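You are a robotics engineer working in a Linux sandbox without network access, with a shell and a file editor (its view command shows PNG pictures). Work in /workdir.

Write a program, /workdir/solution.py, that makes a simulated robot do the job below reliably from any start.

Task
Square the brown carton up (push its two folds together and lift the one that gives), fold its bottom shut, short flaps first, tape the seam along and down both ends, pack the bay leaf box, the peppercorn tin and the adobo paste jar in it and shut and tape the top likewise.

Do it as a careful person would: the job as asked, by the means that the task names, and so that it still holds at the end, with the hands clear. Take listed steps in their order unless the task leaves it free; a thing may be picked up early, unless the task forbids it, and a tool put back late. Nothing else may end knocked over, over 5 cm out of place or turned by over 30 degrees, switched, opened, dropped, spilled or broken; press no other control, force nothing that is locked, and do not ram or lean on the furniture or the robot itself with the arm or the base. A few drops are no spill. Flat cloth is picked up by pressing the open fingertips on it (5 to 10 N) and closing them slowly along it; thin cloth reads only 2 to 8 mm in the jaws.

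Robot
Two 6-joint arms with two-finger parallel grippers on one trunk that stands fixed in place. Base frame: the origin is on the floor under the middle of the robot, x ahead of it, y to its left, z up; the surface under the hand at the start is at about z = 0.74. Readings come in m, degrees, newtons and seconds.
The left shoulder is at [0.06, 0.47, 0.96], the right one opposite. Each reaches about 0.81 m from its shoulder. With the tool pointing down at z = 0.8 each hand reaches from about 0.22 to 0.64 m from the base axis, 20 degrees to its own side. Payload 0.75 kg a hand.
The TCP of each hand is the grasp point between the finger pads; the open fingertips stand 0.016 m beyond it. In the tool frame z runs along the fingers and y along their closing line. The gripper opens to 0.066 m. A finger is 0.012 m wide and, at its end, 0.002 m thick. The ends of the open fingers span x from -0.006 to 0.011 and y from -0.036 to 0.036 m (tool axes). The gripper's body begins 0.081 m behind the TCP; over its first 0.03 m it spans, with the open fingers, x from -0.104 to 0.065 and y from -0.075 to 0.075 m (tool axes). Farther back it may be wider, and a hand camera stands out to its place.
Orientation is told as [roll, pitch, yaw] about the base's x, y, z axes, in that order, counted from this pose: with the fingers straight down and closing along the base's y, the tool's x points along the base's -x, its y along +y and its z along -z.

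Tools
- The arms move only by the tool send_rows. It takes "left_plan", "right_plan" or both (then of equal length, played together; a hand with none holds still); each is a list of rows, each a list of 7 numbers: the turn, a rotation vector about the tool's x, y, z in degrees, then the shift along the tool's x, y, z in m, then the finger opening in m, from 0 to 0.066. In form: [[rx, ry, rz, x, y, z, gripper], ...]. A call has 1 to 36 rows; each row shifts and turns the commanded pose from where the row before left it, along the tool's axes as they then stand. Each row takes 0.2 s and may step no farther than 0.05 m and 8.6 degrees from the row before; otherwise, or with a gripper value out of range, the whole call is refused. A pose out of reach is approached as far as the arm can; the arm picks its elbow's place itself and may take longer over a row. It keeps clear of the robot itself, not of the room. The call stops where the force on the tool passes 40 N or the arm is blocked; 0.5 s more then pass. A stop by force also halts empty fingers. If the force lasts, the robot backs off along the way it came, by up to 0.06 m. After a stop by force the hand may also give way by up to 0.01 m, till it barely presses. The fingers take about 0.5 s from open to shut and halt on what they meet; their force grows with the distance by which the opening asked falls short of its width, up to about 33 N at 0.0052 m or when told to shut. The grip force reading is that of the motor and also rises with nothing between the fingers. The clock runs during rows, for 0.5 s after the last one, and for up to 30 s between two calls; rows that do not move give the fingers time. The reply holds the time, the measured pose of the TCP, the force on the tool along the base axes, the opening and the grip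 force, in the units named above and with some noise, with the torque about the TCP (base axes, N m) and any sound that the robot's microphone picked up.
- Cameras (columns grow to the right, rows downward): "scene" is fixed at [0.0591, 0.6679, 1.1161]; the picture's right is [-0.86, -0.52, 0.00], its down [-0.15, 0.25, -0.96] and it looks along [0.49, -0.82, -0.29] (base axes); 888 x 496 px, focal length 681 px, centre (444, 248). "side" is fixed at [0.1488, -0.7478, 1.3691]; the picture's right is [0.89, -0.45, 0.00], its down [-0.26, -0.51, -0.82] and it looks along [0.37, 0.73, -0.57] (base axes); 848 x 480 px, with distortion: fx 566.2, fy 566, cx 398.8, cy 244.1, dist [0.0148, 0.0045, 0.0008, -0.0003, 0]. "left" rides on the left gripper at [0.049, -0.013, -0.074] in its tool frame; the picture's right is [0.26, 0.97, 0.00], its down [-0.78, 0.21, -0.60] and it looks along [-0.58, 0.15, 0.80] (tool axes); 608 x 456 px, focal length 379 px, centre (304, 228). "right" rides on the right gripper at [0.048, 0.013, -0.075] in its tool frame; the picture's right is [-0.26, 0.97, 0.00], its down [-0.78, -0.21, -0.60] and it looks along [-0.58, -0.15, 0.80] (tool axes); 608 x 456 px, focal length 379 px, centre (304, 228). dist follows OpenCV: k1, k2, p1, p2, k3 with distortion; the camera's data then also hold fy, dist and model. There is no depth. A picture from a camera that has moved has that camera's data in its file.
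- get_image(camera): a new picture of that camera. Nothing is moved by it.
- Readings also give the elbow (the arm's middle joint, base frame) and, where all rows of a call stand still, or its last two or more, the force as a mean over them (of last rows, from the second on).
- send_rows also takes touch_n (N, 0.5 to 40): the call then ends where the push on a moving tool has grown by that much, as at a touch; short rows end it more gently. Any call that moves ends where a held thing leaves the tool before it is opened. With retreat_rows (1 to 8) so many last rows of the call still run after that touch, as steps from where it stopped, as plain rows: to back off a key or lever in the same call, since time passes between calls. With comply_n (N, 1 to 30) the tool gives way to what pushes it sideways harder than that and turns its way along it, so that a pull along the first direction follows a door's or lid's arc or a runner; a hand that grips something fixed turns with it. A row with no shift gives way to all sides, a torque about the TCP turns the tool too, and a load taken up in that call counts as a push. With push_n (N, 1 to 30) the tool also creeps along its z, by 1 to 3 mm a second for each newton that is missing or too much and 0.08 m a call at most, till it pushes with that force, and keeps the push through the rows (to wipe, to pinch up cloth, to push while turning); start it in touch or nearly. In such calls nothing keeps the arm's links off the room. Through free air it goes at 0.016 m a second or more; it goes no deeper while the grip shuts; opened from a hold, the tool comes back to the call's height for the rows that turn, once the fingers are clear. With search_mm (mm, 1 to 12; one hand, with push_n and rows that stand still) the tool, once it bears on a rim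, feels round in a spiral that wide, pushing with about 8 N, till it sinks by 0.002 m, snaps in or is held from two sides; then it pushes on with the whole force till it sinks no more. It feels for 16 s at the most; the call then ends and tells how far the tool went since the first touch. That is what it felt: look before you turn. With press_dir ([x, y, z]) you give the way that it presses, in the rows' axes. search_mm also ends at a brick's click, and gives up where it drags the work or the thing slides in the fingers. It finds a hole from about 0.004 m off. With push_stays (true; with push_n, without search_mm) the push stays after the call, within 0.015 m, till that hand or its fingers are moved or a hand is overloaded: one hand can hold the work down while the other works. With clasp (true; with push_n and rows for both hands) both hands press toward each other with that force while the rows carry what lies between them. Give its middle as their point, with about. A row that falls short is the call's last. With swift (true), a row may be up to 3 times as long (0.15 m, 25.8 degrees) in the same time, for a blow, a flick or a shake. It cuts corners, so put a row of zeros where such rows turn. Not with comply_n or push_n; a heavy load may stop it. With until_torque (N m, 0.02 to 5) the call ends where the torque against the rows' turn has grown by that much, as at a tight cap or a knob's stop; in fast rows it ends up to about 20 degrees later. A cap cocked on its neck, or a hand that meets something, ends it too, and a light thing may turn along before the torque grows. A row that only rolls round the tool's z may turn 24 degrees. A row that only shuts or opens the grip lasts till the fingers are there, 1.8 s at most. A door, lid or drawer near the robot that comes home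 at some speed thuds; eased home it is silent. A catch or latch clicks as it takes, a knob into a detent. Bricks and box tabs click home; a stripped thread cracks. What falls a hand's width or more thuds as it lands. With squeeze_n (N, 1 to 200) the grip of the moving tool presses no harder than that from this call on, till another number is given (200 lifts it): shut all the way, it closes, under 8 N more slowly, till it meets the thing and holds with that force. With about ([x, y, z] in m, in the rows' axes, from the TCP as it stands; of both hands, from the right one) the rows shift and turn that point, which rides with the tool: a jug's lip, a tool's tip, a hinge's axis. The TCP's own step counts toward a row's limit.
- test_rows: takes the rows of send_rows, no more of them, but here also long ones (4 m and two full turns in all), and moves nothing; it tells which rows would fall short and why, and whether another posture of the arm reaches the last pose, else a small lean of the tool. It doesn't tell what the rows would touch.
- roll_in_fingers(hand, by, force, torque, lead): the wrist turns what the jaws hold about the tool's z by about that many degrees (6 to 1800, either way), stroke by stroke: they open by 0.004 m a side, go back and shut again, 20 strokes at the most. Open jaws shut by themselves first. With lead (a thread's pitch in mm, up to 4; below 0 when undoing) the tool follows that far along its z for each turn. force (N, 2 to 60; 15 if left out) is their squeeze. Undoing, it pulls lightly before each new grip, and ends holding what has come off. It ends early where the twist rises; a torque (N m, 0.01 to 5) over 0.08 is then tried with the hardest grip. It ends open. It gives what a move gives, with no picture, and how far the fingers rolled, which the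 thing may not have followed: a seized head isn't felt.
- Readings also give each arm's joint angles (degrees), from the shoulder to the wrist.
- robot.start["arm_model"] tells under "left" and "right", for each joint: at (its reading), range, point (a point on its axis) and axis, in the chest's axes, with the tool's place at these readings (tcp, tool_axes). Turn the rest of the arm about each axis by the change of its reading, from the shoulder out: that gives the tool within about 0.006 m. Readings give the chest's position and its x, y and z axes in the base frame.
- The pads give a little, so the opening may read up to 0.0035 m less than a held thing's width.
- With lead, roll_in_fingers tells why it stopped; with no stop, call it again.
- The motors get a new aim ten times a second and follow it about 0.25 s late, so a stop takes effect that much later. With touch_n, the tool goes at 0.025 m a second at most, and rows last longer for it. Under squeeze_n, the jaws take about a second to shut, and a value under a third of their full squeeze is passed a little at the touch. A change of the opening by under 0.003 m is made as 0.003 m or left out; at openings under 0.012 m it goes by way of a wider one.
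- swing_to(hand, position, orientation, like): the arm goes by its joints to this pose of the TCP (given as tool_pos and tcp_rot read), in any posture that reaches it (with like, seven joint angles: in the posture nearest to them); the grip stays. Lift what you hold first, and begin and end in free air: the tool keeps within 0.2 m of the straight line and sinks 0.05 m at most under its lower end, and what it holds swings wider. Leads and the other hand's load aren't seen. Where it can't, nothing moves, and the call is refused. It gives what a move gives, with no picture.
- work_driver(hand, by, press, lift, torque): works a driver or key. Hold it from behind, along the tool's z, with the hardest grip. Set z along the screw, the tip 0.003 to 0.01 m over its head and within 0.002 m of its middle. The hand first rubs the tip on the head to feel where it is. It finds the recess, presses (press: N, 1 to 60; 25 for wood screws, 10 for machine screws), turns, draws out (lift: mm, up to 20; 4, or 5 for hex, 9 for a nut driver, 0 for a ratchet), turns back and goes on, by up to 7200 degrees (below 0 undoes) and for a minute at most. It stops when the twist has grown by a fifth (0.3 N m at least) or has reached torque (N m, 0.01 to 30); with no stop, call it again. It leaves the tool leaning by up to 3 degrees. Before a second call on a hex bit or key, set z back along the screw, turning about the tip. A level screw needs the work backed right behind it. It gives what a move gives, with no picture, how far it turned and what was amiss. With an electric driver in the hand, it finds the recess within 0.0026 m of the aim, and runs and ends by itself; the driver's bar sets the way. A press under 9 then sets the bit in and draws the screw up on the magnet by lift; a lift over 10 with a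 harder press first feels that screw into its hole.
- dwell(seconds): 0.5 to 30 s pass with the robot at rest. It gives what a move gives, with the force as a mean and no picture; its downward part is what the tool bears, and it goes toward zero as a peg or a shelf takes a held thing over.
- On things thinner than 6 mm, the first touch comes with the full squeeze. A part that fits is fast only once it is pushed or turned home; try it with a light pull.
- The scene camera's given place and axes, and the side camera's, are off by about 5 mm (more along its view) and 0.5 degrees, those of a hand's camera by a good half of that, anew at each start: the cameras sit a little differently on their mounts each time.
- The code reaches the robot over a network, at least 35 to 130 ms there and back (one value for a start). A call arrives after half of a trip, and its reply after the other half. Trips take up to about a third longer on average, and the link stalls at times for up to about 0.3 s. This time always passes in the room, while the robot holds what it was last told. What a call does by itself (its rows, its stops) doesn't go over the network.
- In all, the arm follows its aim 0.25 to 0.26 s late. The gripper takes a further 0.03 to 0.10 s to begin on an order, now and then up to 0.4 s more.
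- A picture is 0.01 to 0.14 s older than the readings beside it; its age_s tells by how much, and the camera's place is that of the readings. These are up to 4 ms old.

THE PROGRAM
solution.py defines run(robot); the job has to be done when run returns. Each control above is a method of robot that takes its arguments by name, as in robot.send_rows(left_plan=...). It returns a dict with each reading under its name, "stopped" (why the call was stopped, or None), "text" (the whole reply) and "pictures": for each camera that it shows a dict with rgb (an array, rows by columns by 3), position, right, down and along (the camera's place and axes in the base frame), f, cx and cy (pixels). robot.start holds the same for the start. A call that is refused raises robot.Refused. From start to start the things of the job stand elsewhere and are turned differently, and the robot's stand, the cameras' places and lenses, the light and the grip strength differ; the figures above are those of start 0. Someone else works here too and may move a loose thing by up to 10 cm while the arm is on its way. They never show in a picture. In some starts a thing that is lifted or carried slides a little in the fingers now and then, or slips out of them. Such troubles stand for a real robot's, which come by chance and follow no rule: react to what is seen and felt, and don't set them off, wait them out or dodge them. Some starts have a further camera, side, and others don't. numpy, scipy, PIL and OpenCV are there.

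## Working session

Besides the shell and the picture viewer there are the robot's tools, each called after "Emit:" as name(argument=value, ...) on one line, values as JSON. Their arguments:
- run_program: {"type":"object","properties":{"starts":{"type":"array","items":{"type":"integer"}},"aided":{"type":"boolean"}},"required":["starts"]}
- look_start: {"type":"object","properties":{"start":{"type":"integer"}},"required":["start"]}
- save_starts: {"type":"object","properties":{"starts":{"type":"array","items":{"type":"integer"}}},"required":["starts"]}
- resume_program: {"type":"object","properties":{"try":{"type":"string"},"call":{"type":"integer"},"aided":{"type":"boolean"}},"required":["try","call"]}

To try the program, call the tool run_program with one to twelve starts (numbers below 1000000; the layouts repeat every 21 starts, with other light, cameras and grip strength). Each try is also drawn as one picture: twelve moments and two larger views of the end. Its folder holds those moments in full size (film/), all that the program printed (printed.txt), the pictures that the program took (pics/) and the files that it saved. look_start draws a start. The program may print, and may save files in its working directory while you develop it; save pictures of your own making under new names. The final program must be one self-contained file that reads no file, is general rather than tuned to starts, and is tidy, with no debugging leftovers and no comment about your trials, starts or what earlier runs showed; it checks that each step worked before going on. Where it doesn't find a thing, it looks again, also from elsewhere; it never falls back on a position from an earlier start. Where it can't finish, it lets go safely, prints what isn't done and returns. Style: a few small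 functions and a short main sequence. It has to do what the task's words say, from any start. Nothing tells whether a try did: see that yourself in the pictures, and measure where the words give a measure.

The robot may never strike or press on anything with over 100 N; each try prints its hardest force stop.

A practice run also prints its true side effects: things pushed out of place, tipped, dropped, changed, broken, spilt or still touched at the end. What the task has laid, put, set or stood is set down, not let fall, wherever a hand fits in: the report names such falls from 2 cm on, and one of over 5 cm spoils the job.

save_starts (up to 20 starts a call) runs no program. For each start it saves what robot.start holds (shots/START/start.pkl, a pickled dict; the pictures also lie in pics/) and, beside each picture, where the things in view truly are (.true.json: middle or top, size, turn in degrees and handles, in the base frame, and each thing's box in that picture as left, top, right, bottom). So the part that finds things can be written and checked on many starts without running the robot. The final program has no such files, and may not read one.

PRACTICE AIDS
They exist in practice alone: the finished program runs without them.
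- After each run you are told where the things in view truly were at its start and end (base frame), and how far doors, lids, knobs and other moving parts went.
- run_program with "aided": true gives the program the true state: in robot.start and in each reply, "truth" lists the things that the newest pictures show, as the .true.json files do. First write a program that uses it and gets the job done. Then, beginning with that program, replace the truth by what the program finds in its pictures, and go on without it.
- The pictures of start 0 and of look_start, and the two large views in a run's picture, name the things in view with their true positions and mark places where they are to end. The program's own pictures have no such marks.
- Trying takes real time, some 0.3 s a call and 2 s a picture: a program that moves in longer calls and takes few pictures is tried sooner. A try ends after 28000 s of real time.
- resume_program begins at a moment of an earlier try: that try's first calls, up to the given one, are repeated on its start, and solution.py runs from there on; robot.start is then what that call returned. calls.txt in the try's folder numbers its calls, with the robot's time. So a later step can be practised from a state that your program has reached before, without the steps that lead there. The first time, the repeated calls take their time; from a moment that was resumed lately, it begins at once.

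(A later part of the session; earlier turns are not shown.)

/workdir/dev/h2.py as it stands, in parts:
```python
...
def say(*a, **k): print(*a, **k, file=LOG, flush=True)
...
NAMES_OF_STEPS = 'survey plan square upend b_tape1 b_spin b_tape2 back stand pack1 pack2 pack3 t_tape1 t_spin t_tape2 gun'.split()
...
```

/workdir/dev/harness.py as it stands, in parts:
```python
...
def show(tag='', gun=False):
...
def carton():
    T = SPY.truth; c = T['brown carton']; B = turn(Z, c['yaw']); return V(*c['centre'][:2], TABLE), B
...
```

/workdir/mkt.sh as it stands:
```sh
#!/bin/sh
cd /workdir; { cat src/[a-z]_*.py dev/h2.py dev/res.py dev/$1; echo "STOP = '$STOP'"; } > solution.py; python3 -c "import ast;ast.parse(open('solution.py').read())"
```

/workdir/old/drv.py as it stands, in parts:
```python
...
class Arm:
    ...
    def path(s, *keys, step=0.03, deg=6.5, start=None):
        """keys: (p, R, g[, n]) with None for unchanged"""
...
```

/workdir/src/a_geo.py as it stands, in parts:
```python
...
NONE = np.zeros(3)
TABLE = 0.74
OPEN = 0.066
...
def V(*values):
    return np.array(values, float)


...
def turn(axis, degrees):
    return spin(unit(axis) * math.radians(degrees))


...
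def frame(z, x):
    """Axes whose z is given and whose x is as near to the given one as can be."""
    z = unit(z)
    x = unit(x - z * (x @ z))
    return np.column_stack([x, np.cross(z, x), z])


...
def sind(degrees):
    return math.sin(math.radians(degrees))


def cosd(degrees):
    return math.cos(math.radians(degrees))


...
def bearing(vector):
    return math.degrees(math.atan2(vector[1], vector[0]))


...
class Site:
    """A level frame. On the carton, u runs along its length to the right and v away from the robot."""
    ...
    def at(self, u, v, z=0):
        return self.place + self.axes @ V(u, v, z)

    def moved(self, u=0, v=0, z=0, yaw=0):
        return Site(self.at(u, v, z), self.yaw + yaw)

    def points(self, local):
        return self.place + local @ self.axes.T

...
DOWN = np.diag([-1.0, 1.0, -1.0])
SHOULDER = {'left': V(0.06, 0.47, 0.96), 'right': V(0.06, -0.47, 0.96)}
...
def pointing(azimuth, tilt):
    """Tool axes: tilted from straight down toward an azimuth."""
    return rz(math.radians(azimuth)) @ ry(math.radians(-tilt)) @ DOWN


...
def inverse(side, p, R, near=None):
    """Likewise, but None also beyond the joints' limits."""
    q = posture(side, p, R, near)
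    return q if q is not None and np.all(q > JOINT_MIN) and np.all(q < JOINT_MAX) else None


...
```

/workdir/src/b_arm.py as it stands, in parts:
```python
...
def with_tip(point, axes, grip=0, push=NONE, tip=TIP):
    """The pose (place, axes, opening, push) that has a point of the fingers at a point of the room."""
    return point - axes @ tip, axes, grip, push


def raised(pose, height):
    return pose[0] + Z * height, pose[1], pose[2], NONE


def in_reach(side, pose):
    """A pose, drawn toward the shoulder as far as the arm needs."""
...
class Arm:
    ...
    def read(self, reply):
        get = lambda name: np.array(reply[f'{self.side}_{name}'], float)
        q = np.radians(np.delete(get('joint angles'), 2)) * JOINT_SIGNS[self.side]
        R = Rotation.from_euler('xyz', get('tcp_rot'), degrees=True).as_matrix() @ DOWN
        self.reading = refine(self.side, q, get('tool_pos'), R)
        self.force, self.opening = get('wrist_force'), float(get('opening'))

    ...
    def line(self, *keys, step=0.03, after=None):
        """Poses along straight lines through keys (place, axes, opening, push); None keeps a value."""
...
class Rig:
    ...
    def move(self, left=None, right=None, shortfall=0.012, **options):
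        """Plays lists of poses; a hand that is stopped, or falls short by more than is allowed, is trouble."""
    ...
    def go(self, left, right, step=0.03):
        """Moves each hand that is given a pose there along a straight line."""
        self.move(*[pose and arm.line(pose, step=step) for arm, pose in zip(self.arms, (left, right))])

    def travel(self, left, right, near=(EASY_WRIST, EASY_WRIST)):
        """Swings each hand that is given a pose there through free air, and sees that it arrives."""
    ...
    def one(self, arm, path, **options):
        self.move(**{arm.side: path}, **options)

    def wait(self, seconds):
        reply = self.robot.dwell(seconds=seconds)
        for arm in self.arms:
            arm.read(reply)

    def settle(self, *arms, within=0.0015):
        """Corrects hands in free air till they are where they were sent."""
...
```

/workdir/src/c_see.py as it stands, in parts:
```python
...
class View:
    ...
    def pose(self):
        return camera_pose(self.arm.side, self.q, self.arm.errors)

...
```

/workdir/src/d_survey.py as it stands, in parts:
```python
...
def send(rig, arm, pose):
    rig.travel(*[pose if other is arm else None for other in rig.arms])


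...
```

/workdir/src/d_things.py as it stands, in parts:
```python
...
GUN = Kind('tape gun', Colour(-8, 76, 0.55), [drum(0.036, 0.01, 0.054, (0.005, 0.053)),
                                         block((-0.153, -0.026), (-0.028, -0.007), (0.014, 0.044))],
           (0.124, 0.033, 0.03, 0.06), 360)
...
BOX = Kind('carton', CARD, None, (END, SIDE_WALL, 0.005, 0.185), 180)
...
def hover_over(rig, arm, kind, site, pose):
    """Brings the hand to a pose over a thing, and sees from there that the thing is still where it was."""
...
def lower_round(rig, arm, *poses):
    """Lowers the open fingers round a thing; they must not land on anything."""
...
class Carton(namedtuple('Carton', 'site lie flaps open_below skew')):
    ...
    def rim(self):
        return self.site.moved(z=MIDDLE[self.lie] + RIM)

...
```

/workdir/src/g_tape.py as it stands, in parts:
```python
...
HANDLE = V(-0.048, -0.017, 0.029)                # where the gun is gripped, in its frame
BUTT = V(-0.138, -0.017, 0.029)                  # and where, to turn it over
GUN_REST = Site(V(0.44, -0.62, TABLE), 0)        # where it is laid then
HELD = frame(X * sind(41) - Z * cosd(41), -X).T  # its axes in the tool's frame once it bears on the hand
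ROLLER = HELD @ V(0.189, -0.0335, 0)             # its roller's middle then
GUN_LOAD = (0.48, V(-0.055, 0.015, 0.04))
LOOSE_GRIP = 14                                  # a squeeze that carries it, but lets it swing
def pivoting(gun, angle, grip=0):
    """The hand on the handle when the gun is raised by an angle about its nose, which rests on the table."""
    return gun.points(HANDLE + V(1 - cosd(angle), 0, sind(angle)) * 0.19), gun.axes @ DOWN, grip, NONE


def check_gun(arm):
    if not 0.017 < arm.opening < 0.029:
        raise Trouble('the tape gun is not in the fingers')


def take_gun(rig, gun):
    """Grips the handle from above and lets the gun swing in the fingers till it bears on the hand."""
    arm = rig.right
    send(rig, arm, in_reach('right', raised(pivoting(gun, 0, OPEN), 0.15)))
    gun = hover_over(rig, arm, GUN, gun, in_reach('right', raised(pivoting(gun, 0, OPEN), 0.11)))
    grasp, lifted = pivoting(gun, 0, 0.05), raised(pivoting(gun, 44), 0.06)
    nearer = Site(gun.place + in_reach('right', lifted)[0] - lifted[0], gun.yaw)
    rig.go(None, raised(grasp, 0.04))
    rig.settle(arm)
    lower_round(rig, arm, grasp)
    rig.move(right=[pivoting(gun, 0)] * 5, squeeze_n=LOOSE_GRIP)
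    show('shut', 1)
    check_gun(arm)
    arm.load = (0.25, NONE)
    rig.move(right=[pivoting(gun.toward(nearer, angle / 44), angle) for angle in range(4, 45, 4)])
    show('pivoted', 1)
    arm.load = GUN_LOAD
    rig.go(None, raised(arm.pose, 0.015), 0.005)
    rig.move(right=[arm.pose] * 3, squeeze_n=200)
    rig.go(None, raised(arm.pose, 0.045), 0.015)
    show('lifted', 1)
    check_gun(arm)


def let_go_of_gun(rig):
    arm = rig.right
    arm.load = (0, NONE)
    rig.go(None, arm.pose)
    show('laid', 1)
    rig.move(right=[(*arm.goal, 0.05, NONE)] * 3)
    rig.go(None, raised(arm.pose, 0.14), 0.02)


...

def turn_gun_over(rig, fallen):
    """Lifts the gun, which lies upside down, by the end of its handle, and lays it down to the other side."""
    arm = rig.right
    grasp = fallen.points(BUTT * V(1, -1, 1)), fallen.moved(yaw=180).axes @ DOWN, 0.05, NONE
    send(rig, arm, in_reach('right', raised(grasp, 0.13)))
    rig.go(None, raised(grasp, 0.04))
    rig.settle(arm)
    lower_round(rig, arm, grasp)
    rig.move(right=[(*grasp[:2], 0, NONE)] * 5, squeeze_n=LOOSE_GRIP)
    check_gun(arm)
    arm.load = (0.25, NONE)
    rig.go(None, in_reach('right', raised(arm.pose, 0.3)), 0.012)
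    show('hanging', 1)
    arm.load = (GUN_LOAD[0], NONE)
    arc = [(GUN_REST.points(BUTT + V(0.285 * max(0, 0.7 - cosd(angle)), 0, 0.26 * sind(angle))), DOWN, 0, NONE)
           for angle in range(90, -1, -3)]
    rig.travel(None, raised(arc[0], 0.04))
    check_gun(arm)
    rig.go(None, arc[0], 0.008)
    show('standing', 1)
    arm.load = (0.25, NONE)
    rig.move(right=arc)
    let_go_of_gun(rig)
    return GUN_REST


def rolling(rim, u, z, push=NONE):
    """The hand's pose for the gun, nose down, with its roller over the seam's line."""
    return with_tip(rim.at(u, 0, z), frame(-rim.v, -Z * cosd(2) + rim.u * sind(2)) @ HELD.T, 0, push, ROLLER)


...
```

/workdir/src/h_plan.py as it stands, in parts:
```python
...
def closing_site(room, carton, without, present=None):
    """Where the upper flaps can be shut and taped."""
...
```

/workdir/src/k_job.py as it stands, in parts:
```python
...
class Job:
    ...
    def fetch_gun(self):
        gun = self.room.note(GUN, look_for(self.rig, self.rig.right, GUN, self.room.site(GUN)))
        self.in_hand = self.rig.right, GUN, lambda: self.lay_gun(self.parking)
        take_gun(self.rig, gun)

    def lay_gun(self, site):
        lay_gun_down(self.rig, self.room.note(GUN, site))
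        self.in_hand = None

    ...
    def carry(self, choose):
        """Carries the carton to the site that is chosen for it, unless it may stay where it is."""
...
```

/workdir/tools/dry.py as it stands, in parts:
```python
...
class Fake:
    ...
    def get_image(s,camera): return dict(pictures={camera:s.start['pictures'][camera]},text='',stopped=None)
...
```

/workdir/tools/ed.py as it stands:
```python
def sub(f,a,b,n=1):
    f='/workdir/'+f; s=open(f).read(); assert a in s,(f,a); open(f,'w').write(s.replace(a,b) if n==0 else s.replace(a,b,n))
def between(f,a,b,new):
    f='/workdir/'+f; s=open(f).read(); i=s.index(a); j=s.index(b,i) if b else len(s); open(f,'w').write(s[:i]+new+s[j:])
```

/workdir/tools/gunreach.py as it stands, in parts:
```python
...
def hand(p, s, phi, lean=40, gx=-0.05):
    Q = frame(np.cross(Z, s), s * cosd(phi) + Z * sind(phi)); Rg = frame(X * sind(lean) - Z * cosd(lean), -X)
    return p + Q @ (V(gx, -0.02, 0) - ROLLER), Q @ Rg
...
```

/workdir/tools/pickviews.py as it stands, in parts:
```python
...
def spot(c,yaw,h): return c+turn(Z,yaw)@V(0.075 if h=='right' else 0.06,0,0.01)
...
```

```bash
cd /workdir && sed -n 125,145p runs/074_start411/log.txt | cut -c1-260; echo; sed -n 85,99p runs/074_start418/log.txt | cut -c1-260; echo; sed -n 290,312p runs/074_start414/log.txt | cut -c1-260; echo; sed -n 96,106p runs/074_start420/log.txt | cut -c1-260
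```

```text
[262] turned t=492 l:e-0/-0/1 F-7/17/3 o0 r:e-1/-4/1 F4/-8/-6 o0 w 89.5 b 90/90/90/90 t 0/-0/1/1 456/-135/868 143/90
      saw carton [ 0.407 -0.194] -217.3 err [-2  1] -0.3   w 89.5 | inv/-220/-2.2/90/90/90/90 0.80 61.2k | inv/-126/5.8/90/90/90/90 0.14 42.0k
[274] clasp t=515 l:e-2/-2/0 F-10/14/4 o0 r:e-0/-1/-2 F16/-4/-5 o0 w 89.5 b 90/90/90/90 t 0/-0/1/1 454/-133/867 143/90
[275] turned t=519 l:e1/-1/2 F-7/16/3 o0 r:e-1/-2/-1 F7/-8/-5 o0 w 89.5 b 90/90/90/90 t 0/-0/1/1 488/-202/868 84/90
      saw carton [ 0.411 -0.192] -275.9 err [-1  1] 0.5   w 89.5 | inv/-278/3.0/90/90/90/90 0.92 63.1k | inv/-217/3.0/90/90/90/90 0.92 63.1k
CHECKPOINT b_spin 281 t=529
    site [ 0.41 -0.18] -98 cost 0.0 {} present 0.1
      saw tape gun [ 0.441 -0.668] -6.1 err [3 2] -0.1 old share 0.83 views 2 h 0.06 px 23183
      saw tape gun [ 0.441 -0.667] -5.9 err [3 3] 0.1  share 0.78 views 1 h 0.06 px 28073
      miss [ 0. -2.  1.]
[302] shut t=558 l:e2/-4/0 F-2/1/24 o66 r:e0/1/1 F3/-1/-0 o22 w 89.5 b 90/90/90/90 t 0/-0/1/1 488/-202/866 84/90 | 439/-668/769 -6/0 in hand -46/16/1 
[303] pivoted t=560 l:e2/-4/0 F0/2/25 o66 r:e-2/1/2 F-11/6/-5 o22 w 89.5 b 90/90/90/90 t 0/-0/1/1 488/-202/866 84/90 | 485/-673/866 -6/41 in hand -41/15/37 
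[306] lifted t=564 l:e2/-4/0 F-1/2/24 o66 r:e0/1/4 F3/-2/-11 o22 w 89.5 b 90/90/90/90 t 0/-0/1/1 488/-202/866 84/90 | 487/-673/928 -6/41 in hand -41/15/37 
[307] nose down t=570 l:e2/-4/0 F-0/1/24 o66 r:e-3/-4/2 F6/2/2 o22 w 89.5 b 90/90/90/90 t 0/-0/1/1 488/-202/866 84/90 | 384/-441/1095 -68/91 in hand -41/18/37 
    call 308 heard: thud
    call 308 stopped in row 5 (right hand): the held thing left the tool; the commanded pose is now the measured one
TROUBLE stopped in row 5 (right hand): the held thing left the tool; the commanded pose is now the measured one @ ['tape_end', 'tape_half', 'go', 'move']
    call 309 heard: thud, thud
      found tape gun 0.16
      found tape gun 0.15
      found tape gun 0.16

[172] out t=330 l:e6/-1/2 F-3/4/25 o66 r:e-0/-0/5 F-11/-8/-6 o0 w 89.4 b 90/90/90/90 t 0/-0/0/7 341/-177/866 -101/90
      slot 0
      saw carton [ 0.416 -0.2  ] -101.7 err [ 0 -7] -0.4   w 89.4 | inv/-99/2.3/90/90/90/90 0.82 34.4k | inv/-99/2.3/87/87/74/66 0.82 34.3k | inv/-99/1.3/87/87/44/0 0.61 29.6k
      saw tape gun [ 0.498 -0.639] 5.4 err [-4 -7] -1.6 old share 0.79 views 2 h 0.06 px 23393
      saw tape gun [ 0.497 -0.637] 5.6 err [-5 -5] -1.4  share 0.69 views 1 h 0.06 px 25851
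      miss [ 2. -0.  0.]
[187] shut t=354 l:e6/-1/2 F-0/2/26 o66 r:e1/1/0 F8/-3/0 o22 w 89.4 b 90/90/90/90 t 0/-0/0/7 341/-177/866 -101/90 | 502/-631/769 6/0 in hand -53/22/1 
[188] pivoted t=357 l:e6/-1/2 F-0/0/26 o66 r:e-1/3/1 F-12/5/-5 o22 w 89.4 b 90/90/90/90 t 0/-0/0/7 341/-177/866 -101/90 | 548/-623/866 6/41 in hand -47/23/36 
[191] lifted t=360 l:e6/-1/2 F-0/1/26 o66 r:e1/3/2 F3/-2/-10 o22 w 89.4 b 90/90/90/90 t 0/-0/0/7 341/-177/866 -101/90 | 549/-623/927 6/40 in hand -47/23/37 
[192] nose down t=366 l:e6/-2/2 F0/-0/26 o66 r:e-0/-0/2 F6/2/2 o22 w 89.4 b 90/90/90/90 t 0/-0/0/7 341/-177/866 -101/90 | 369/-435/1095 -60/91 in hand -40/12/37 
    call 193 heard: thud, thud, thud
    call 193 stopped in row 5 (right hand): the held thing left the tool; the commanded pose is now the measured one
TROUBLE stopped in row 5 (right hand): the held thing left the tool; the commanded pose is now the measured one @ ['tape_end', 'tape_half', 'go', 'move']
      found tape gun 0.17
      found tape gun 0.17

[607] follow 60 k1.01 lag-3 t=1091 l:e-2/-2/-2 F-5/5/3 o0 r:e-1/-2/-5 F-7/-8/4 o29 w 89.6 b 90/90/90/90 t 88/88/43/65 353/-178/792 79/90
[608] follow 70 k0.87 lag-4 t=1092 l:e-1/-2/-2 F-2/3/4 o0 r:e-2/-2/-4 F-10/-7/4 o29 w 89.6 b 90/90/90/90 t 89/89/43/74 353/-177/792 79/90
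[609] follow 80 k0.65 lag-3 t=1092 l:e-1/-2/-2 F-2/4/2 o0 r:e-2/-0/-3 F-11/-7/6 o29 w 89.6 b 90/90/90/90 t 89/89/43/82 354/-177/792 79/90
[615] left ready t=1103 l:e1/-0/-0 F10/-13/-4 o66 r:e-3/2/-2 F-9/-6/13 o0 w 89.6 b 90/90/90/90 t 90/90/43/90 355/-176/792 79/90
[617] held t=1109 l:e4/-0/-1 F2/-1/23 o66 r:e-3/2/-2 F-7/-4/13 o0 w 89.6 b 90/90/90/90 t 90/90/90/90 355/-176/792 79/90
[618] out t=1112 l:e4/-1/-1 F1/0/25 o66 r:e1/-0/0 F2/1/-5 o0 w 89.6 b 90/90/90/90 t 90/90/90/90 355/-176/792 79/90
      slot 0
      saw carton [ 0.426 -0.192] -100.2 err [-5 -2] 0.4   w 89.6 | upr/-99/0.0/90/90/90/90 0.83 29.9k | upr/-99/0.0/87/87/50/43 0.80 29.0k | upr/-99/0.0/87/87/159/0 0.47 25.9k
      saw tape gun [ 0.547 -0.649] 3.1 err [-2 -4] -0.9 old share 0.79 views 2 h 0.06 px 22988
      saw tape gun [ 0.547 -0.648] 3.9 err [-2 -3] -0.1  share 0.80 views 1 h 0.06 px 27373
      miss [-0.  2. -3.]
[634] shut t=1137 l:e3/-1/-1 F0/0/24 o66 r:e-0/1/-2 F-5/2/5 o22 w 89.6 b 90/90/90/90 t 90/90/90/90 355/-176/792 79/90 | 549/-644/769 3/0 in hand -51/19/-1 
[635] pivoted t=1139 l:e3/-1/-0 F0/0/24 o66 r:e-2/2/1 F-15/6/-5 o22 w 89.6 b 90/90/90/90 t 90/90/90/90 355/-176/792 79/90 | 596/-640/866 4/40 in hand -46/18/36 
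[638] lifted t=1143 l:e3/-1/-0 F-0/1/24 o66 r:e-0/2/1 F6/-1/-10 o22 w 89.6 b 90/90/90/90 t 90/90/90/90 355/-176/792 79/90 | 598/-640/927 4/39 in hand -46/19/36 
[639] nose down t=1149 l:e3/-1/-0 F0/1/24 o66 r:e-1/-2/-2 F7/3/0 o22 w 89.6 b 90/90/90/90 t 90/90/90/90 355/-176/792 79/90 | 383/-433/1013 -67/91 in hand -45/14/40 
    call 640 heard: rip, thud
    call 641 stopped in row 1 (right hand): the force on the tool passed its limit at 42 N (the readings are from after the stop); the commanded pose is now the measured one
TROUBLE stopped in row 1 (right hand): the force on the tool passed its limit at 42 N (the readings are from after the stop); the commanded pose is now the measured one @ ['tape_end', 'tape_half', 'settle', 'move']
    MOVED brown carton [0.355, -0.175, 0.792] [0.36, -0.156, 0.792] 79.0 83.0 90 calls 644 645
    MOVED bay leaf box [0.468, -0.149, 0.765] [0.471, -0.122, 0.765] 169.0 173.0 0 calls 644 645
    MOVED peppercorn tin [0.471, -0.238, 0.768] [0.48, -0.21, 0.768] 152.0 156.0 0 calls 644 645
    MOVED adobo paste jar [0.377, -0.224, 0.768] [0.385, -0.203, 0.768] -48.0 -44.0 0 calls 644 645
    call 645 heard: snap

      saw carton [ 0.411 -0.2  ] -99.3 err [-5 -1] -0.0   w 89.6 | inv/-98/2.0/90/90/90/90 0.81 34.8k | inv/-98/0.8/87/87/52/48 0.81 33.9k | inv/-98/0.5/87/87/44/5 0.57 30.6k
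      saw tape gun [ 0.517 -0.639] 22.5 err [-5 -1] -1.5 old share 0.91 views 2 h 0.06 px 25429
      saw tape gun [ 0.52  -0.637] 22.6 err [-2  1] -1.4  share 0.77 views 1 h 0.06 px 26975
      miss [-0.  1. -0.]
[218] shut t=393 l:e3/-3/1 F1/-1/24 o66 r:e-0/-0/-2 F-2/1/2 o22 w 89.6 b 90/90/90/90 t 0/-0/-0/5 340/-186/866 -99/90 | 522/-638/769 23/0 in hand -50/15/-2 
    call 219 stopped in row 11 (right hand): the held thing left the tool; the commanded pose is now the measured one
TROUBLE stopped in row 11 (right hand): the held thing left the tool; the commanded pose is now the measured one @ ['tape_end', 'fetch_gun', 'take_gun', 'move']
      saw tape gun [ 0.566 -0.68 ] 22.7 err [-6  0] -0.3  share 0.75 views 2 h 0.06 px 18449
      found tape gun 0.35
      saw tape gun [ 0.597 -0.656] 33.1 err [25 24] 10.1  share 0.32 views 2 h 0.1 px 13536
      found tape gun 0.37
```

```bash
cd /workdir && cat > dev/t4.py <<'EOF'
def leaning(rim, u, z, lean, push=NONE):
    return with_tip(rim.at(u, 0, z), turn(rim.u, -lean) @ frame(-rim.v, -Z * cosd(2) + rim.u * sind(2)) @ HELD.T, 0, push, ROLLER)
def state(tag):
    t = SPY.truth['red tape gun']; say('   STATE', tag, t['centre'], t['yaw'], t['tilt'], 'old' if t['call'] < SPY.n - 3 else '')
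_search = search
def search(rig, arm, lies, near):
    try:
        lie, site = _search(rig, arm, lies, near)
        if len(lies) > 1: state('lie %d' % [l is lie for l in lies].index(True))
        return lie, site
    except Trouble:
        state('notfound'); raise
def drop(job, lean):
    rig = job.rig; arm = rig.right; rim = job.carton.rim
    job.fetch_gun(); arm.lever = ROLLER
    rig.travel(None, leaning(rim, 0.2, 0.04, lean))
    rig.go(None, leaning(rim, 0.16, -0.014, lean), 0.02)
    say('   DROP lean', lean, 'rim', rim.place, '%.0f' % rim.yaw, 'front %.2f back %.2f' % (job.room.front, job.room.back))
    try: rig.one(arm, [(*arm.pose[:2], 0.027, NONE)] * 6)
    except Trouble as e: say('TROUBLE', e)
    arm.load = (0, NONE); rig.wait(2); rig.one(arm, [(*arm.pose[:2], 0, NONE)] * 4)
    rig.robot.get_image(camera='scene'); state('fell')
def steps_of(job):
    n = int(os.getcwd().split('start')[-1]); leans = np.roll([0, 7, 15, 0, 7, 15], n)[:4]
    NAMES_OF_STEPS[4:] = ['place'] + [f'{w}{i}' for i in range(4) for w in ('drop', 'found', 'home')]
    steps = [job.survey, job.make_room, job.square_up, job.upend, lambda: job.carry(lambda: closing_site(job.room, job.carton, [GUN, BOX], job.carton.site))]
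    def back():
        job.fetch_gun(); job.lay_gun(job.parking); state('parked')
    for lean in leans: steps += [lambda lean=lean: drop(job, lean), job.withdraw, back]
    return [('step', s) for s in steps]
EOF
grep -n "def looking" -A22 src/c_see.py; cat tools/ed.py; cat lq tm
```

```text
15:def looking(side, eye, spot, roll):
16-    """A pose that puts the camera at eye, or as near as the arm reaches, with spot in the free part of the picture."""
17-    place, axes = mount(side)
18-    for share, rolled in itertools.product(np.arange(0, 0.6, 0.06), (0, 40, -40, 80, -80)):
19-        point = eye + (SHOULDER[side] - eye) * V(share, share, 0)
20-        along = unit(spot - point)
21-        R = frame(along, np.cross(heading(roll + rolled), along)) @ rx(math.radians(-8)) @ axes.T
22-        p = point - R @ place
23-        if np.linalg.norm(p - R[:, 2] * HAND - SHOULDER[side]) < 0.572 and inverse(side, p, R) is not None:
24-            break
25-    return p, R, OPEN
26-
27-
28-def finger_points(opening):
29-    """Points on the hull of each finger, in the tool's frame."""
30-    finger = np.vstack([block((-0.002 - 0.02 * t, 0.007 + 0.026 * t), opening / 2 + V(0.003 * t, 0.002 + 0.022 * t), [z])
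31-                        for t, z in ((0, 0.016), (0.25, 0.003), (0.5, -0.01), (1, -0.036), (1, -0.06))])
32-    return finger, finger * V(1, -1, 1)
33-
34-
35-def disc(radius):
36-    return cv2.getStructuringElement(cv2.MORPH_ELLIPSE, (2 * radius + 1,) * 2)
37-
def sub(f,a,b,n=1):
    f='/workdir/'+f; s=open(f).read(); assert a in s,(f,a); open(f,'w').write(s.replace(a,b) if n==0 else s.replace(a,b,n))
def between(f,a,b,new):
    f='/workdir/'+f; s=open(f).read(); i=s.index(a); j=s.index(b,i) if b else len(s); open(f,'w').write(s[:i]+new+s[j:])
#!/bin/sh
# lq RUN pattern width maxlines : key lines of each start's log
cd /workdir; for d in runs/$1_start*; do echo "== ${d##*start}"; grep -E "$2" $d/log.txt | sed -e 's/ o0//g; s/ b [-0-9/]* t [-0-9/]* \([0-9]\)/ \1/' | cut -c1-${3:-130} | head -${4:-12}; done
#!/bin/sh
cd /workdir; for d in runs/$1_*; do s=$(stat -c %Y $d/solution.py); e=$(stat -c %Y $d/log.txt); echo ${d#runs/} $(date -d @$s +%H:%M:%S) $(date -d @$e +%H:%M:%S) $((e-s))s $(tail -1 $d/calls.txt); done
```

```bash
cd /workdir && python3 - <<'EOF'
import sys; sys.path.insert(0,'tools')
from ed import *
sub('src/g_tape.py', '''def take_gun(rig, gun):
    """Grips the handle from above and lets the gun swing in the fingers till it bears on the hand."""
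    arm = rig.right
    send(rig, arm, in_reach('right', raised(pivoting(gun, 0, OPEN), 0.15)))
    gun = hover_over(rig, arm, GUN, gun, in_reach('right', raised(pivoting(gun, 0, OPEN), 0.11)))
    grasp, lifted''', '''def for_the_wrist(gun, spot):
    """The gun's site, turned about a spot on it as far as the right wrist needs to grip it there."""
    place = gun.points(spot * V(1, 1, 0))
    twist = (gun.yaw - bearing(place - SHOULDER['right']) + 180) % 360 - 180
    return Site(place, gun.yaw + np.clip(twist, -162, 162) - twist).moved(*-spot[:2])


def take_gun(rig, gun):
    """Grips the handle from above and lets the gun swing in the fingers till it bears on the hand."""
    arm = rig.right
    over_handle = pivoting(for_the_wrist(gun, HANDLE), 0, OPEN)
    send(rig, arm, in_reach('right', raised(over_handle, 0.15)))
    gun = for_the_wrist(hover_over(rig, arm, GUN, gun, in_reach('right', raised(over_handle, 0.11))), HANDLE)
    grasp, lifted''')
sub('src/g_tape.py', '''def let_go_of_gun(rig):''', '''def bring_round(rig, pose):
    """Carries the gun to a place that is clear of the carton, and only there turns it to a pose."""
    p, R = rig.right.goal
    swung = bearing(pose[0] - SHOULDER['right']) - bearing(p - SHOULDER['right'])
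    rig.travel(None, (pose[0], turn(Z, swung) @ R, 0))
    rig.travel(None, pose)


def let_go_of_gun(rig):''')
between('src/g_tape.py', 'def turn_gun_over', 'def rolling', '''def turn_gun_over(rig, fallen):
    """Lifts the gun, which lies upside down, by the end of its handle, and lays it down to the other side."""
    arm, butt = rig.right, BUTT * V(1, -1, 1)
    turned = for_the_wrist(Site(fallen.points(butt * V(1, 1, 0)), fallen.yaw + 180), NONE)
    grasp = fallen.points(butt), turned.axes @ DOWN, 0.05, NONE
    send(rig, arm, in_reach('right', raised(grasp, 0.13)))
    rig.go(None, raised(grasp, 0.04))
    rig.settle(arm)
    lower_round(rig, arm, grasp)
    rig.move(right=[(*grasp[:2], 0, NONE)] * 5, squeeze_n=LOOSE_GRIP)
    check_gun(arm)
    arm.load = (0.25, NONE)
    rig.go(None, in_reach('right', raised(arm.pose, 0.31)), 0.012)
    show('hanging', 1)
    arm.load = (GUN_LOAD[0], NONE)
    arc = [(GUN_REST.points(BUTT + V(0.285 * max(0, 0.7 - cosd(angle)), 0, 0.26 * sind(angle))),
            pointing(GUN_REST.yaw, angle / 3), 0, NONE) for angle in range(90, -1, -3)]
    bring_round(rig, (arc[0][0] + 0.05 * Z, DOWN, 0))
    check_gun(arm)
    rig.move(right=arm.line(raised(arc[0], 0.04), arc[0], step=0.008))
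    show('standing', 1)
    arm.load = (0.25, NONE)
    rig.move(right=arc)
    let_go_of_gun(rig)
    return GUN_REST


''')
sub('src/k_job.py', '''        take_gun(self.rig, gun)
''', '''        take_gun(self.rig, gun)
        if cosd(gun.yaw - self.parking.yaw) < 0.7:
            bring_round(self.rig, raised(pivoting(self.parking, 44), 0.07))
''')
EOF
cat > /tmp/chk.py <<'EOF'
import sys,glob
src=''.join(open(f).read() for f in sorted(glob.glob('/workdir/src/[a-z]_*.py')))
exec(src)
for yaw in (0,90,150,170,180,-170,-150):
    g=Site(V(0.45,-0.5,TABLE),yaw); g2=for_the_wrist(g,HANDLE); p=pivoting(g2,0)
    q=inverse('right',*p[:2]); q2=inverse('right',*pivoting(g2,44)[:2]); print(yaw,g2.yaw,(p[0]-pivoting(g,0)[0]).round(4),None if q is None else np.degrees(q).round(), q2 is not None)
EOF
python3 /tmp/chk.py; ./mkt.sh t4.py
```

```text
0 0.0 [0. 0. 0.] [ -8.  23. 122.   0.  35.  -8.] True
90 90.0 [0. 0. 0.] [ -11.   31.  105.    0.   44. -101.] True
150 150.0 [0. 0. 0.] [  -5.   35.   98.    0.   47. -155.] True
170 159.19183378885998 [0. 0. 0.] [  -3.   35.   98.    0.   47. -162.] True
180 196.29993942497185 [0. 0. 0.] [ -2.  34.  99.   0.  47. 162.] True
-170 -162.6494399778713 [ 0. -0.  0.] [ -1.  34. 100.   0.  46. 162.] True
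-150 -150.0 [0. 0. 0.] [  1.  32. 103.   0.  45. 151.] True
```

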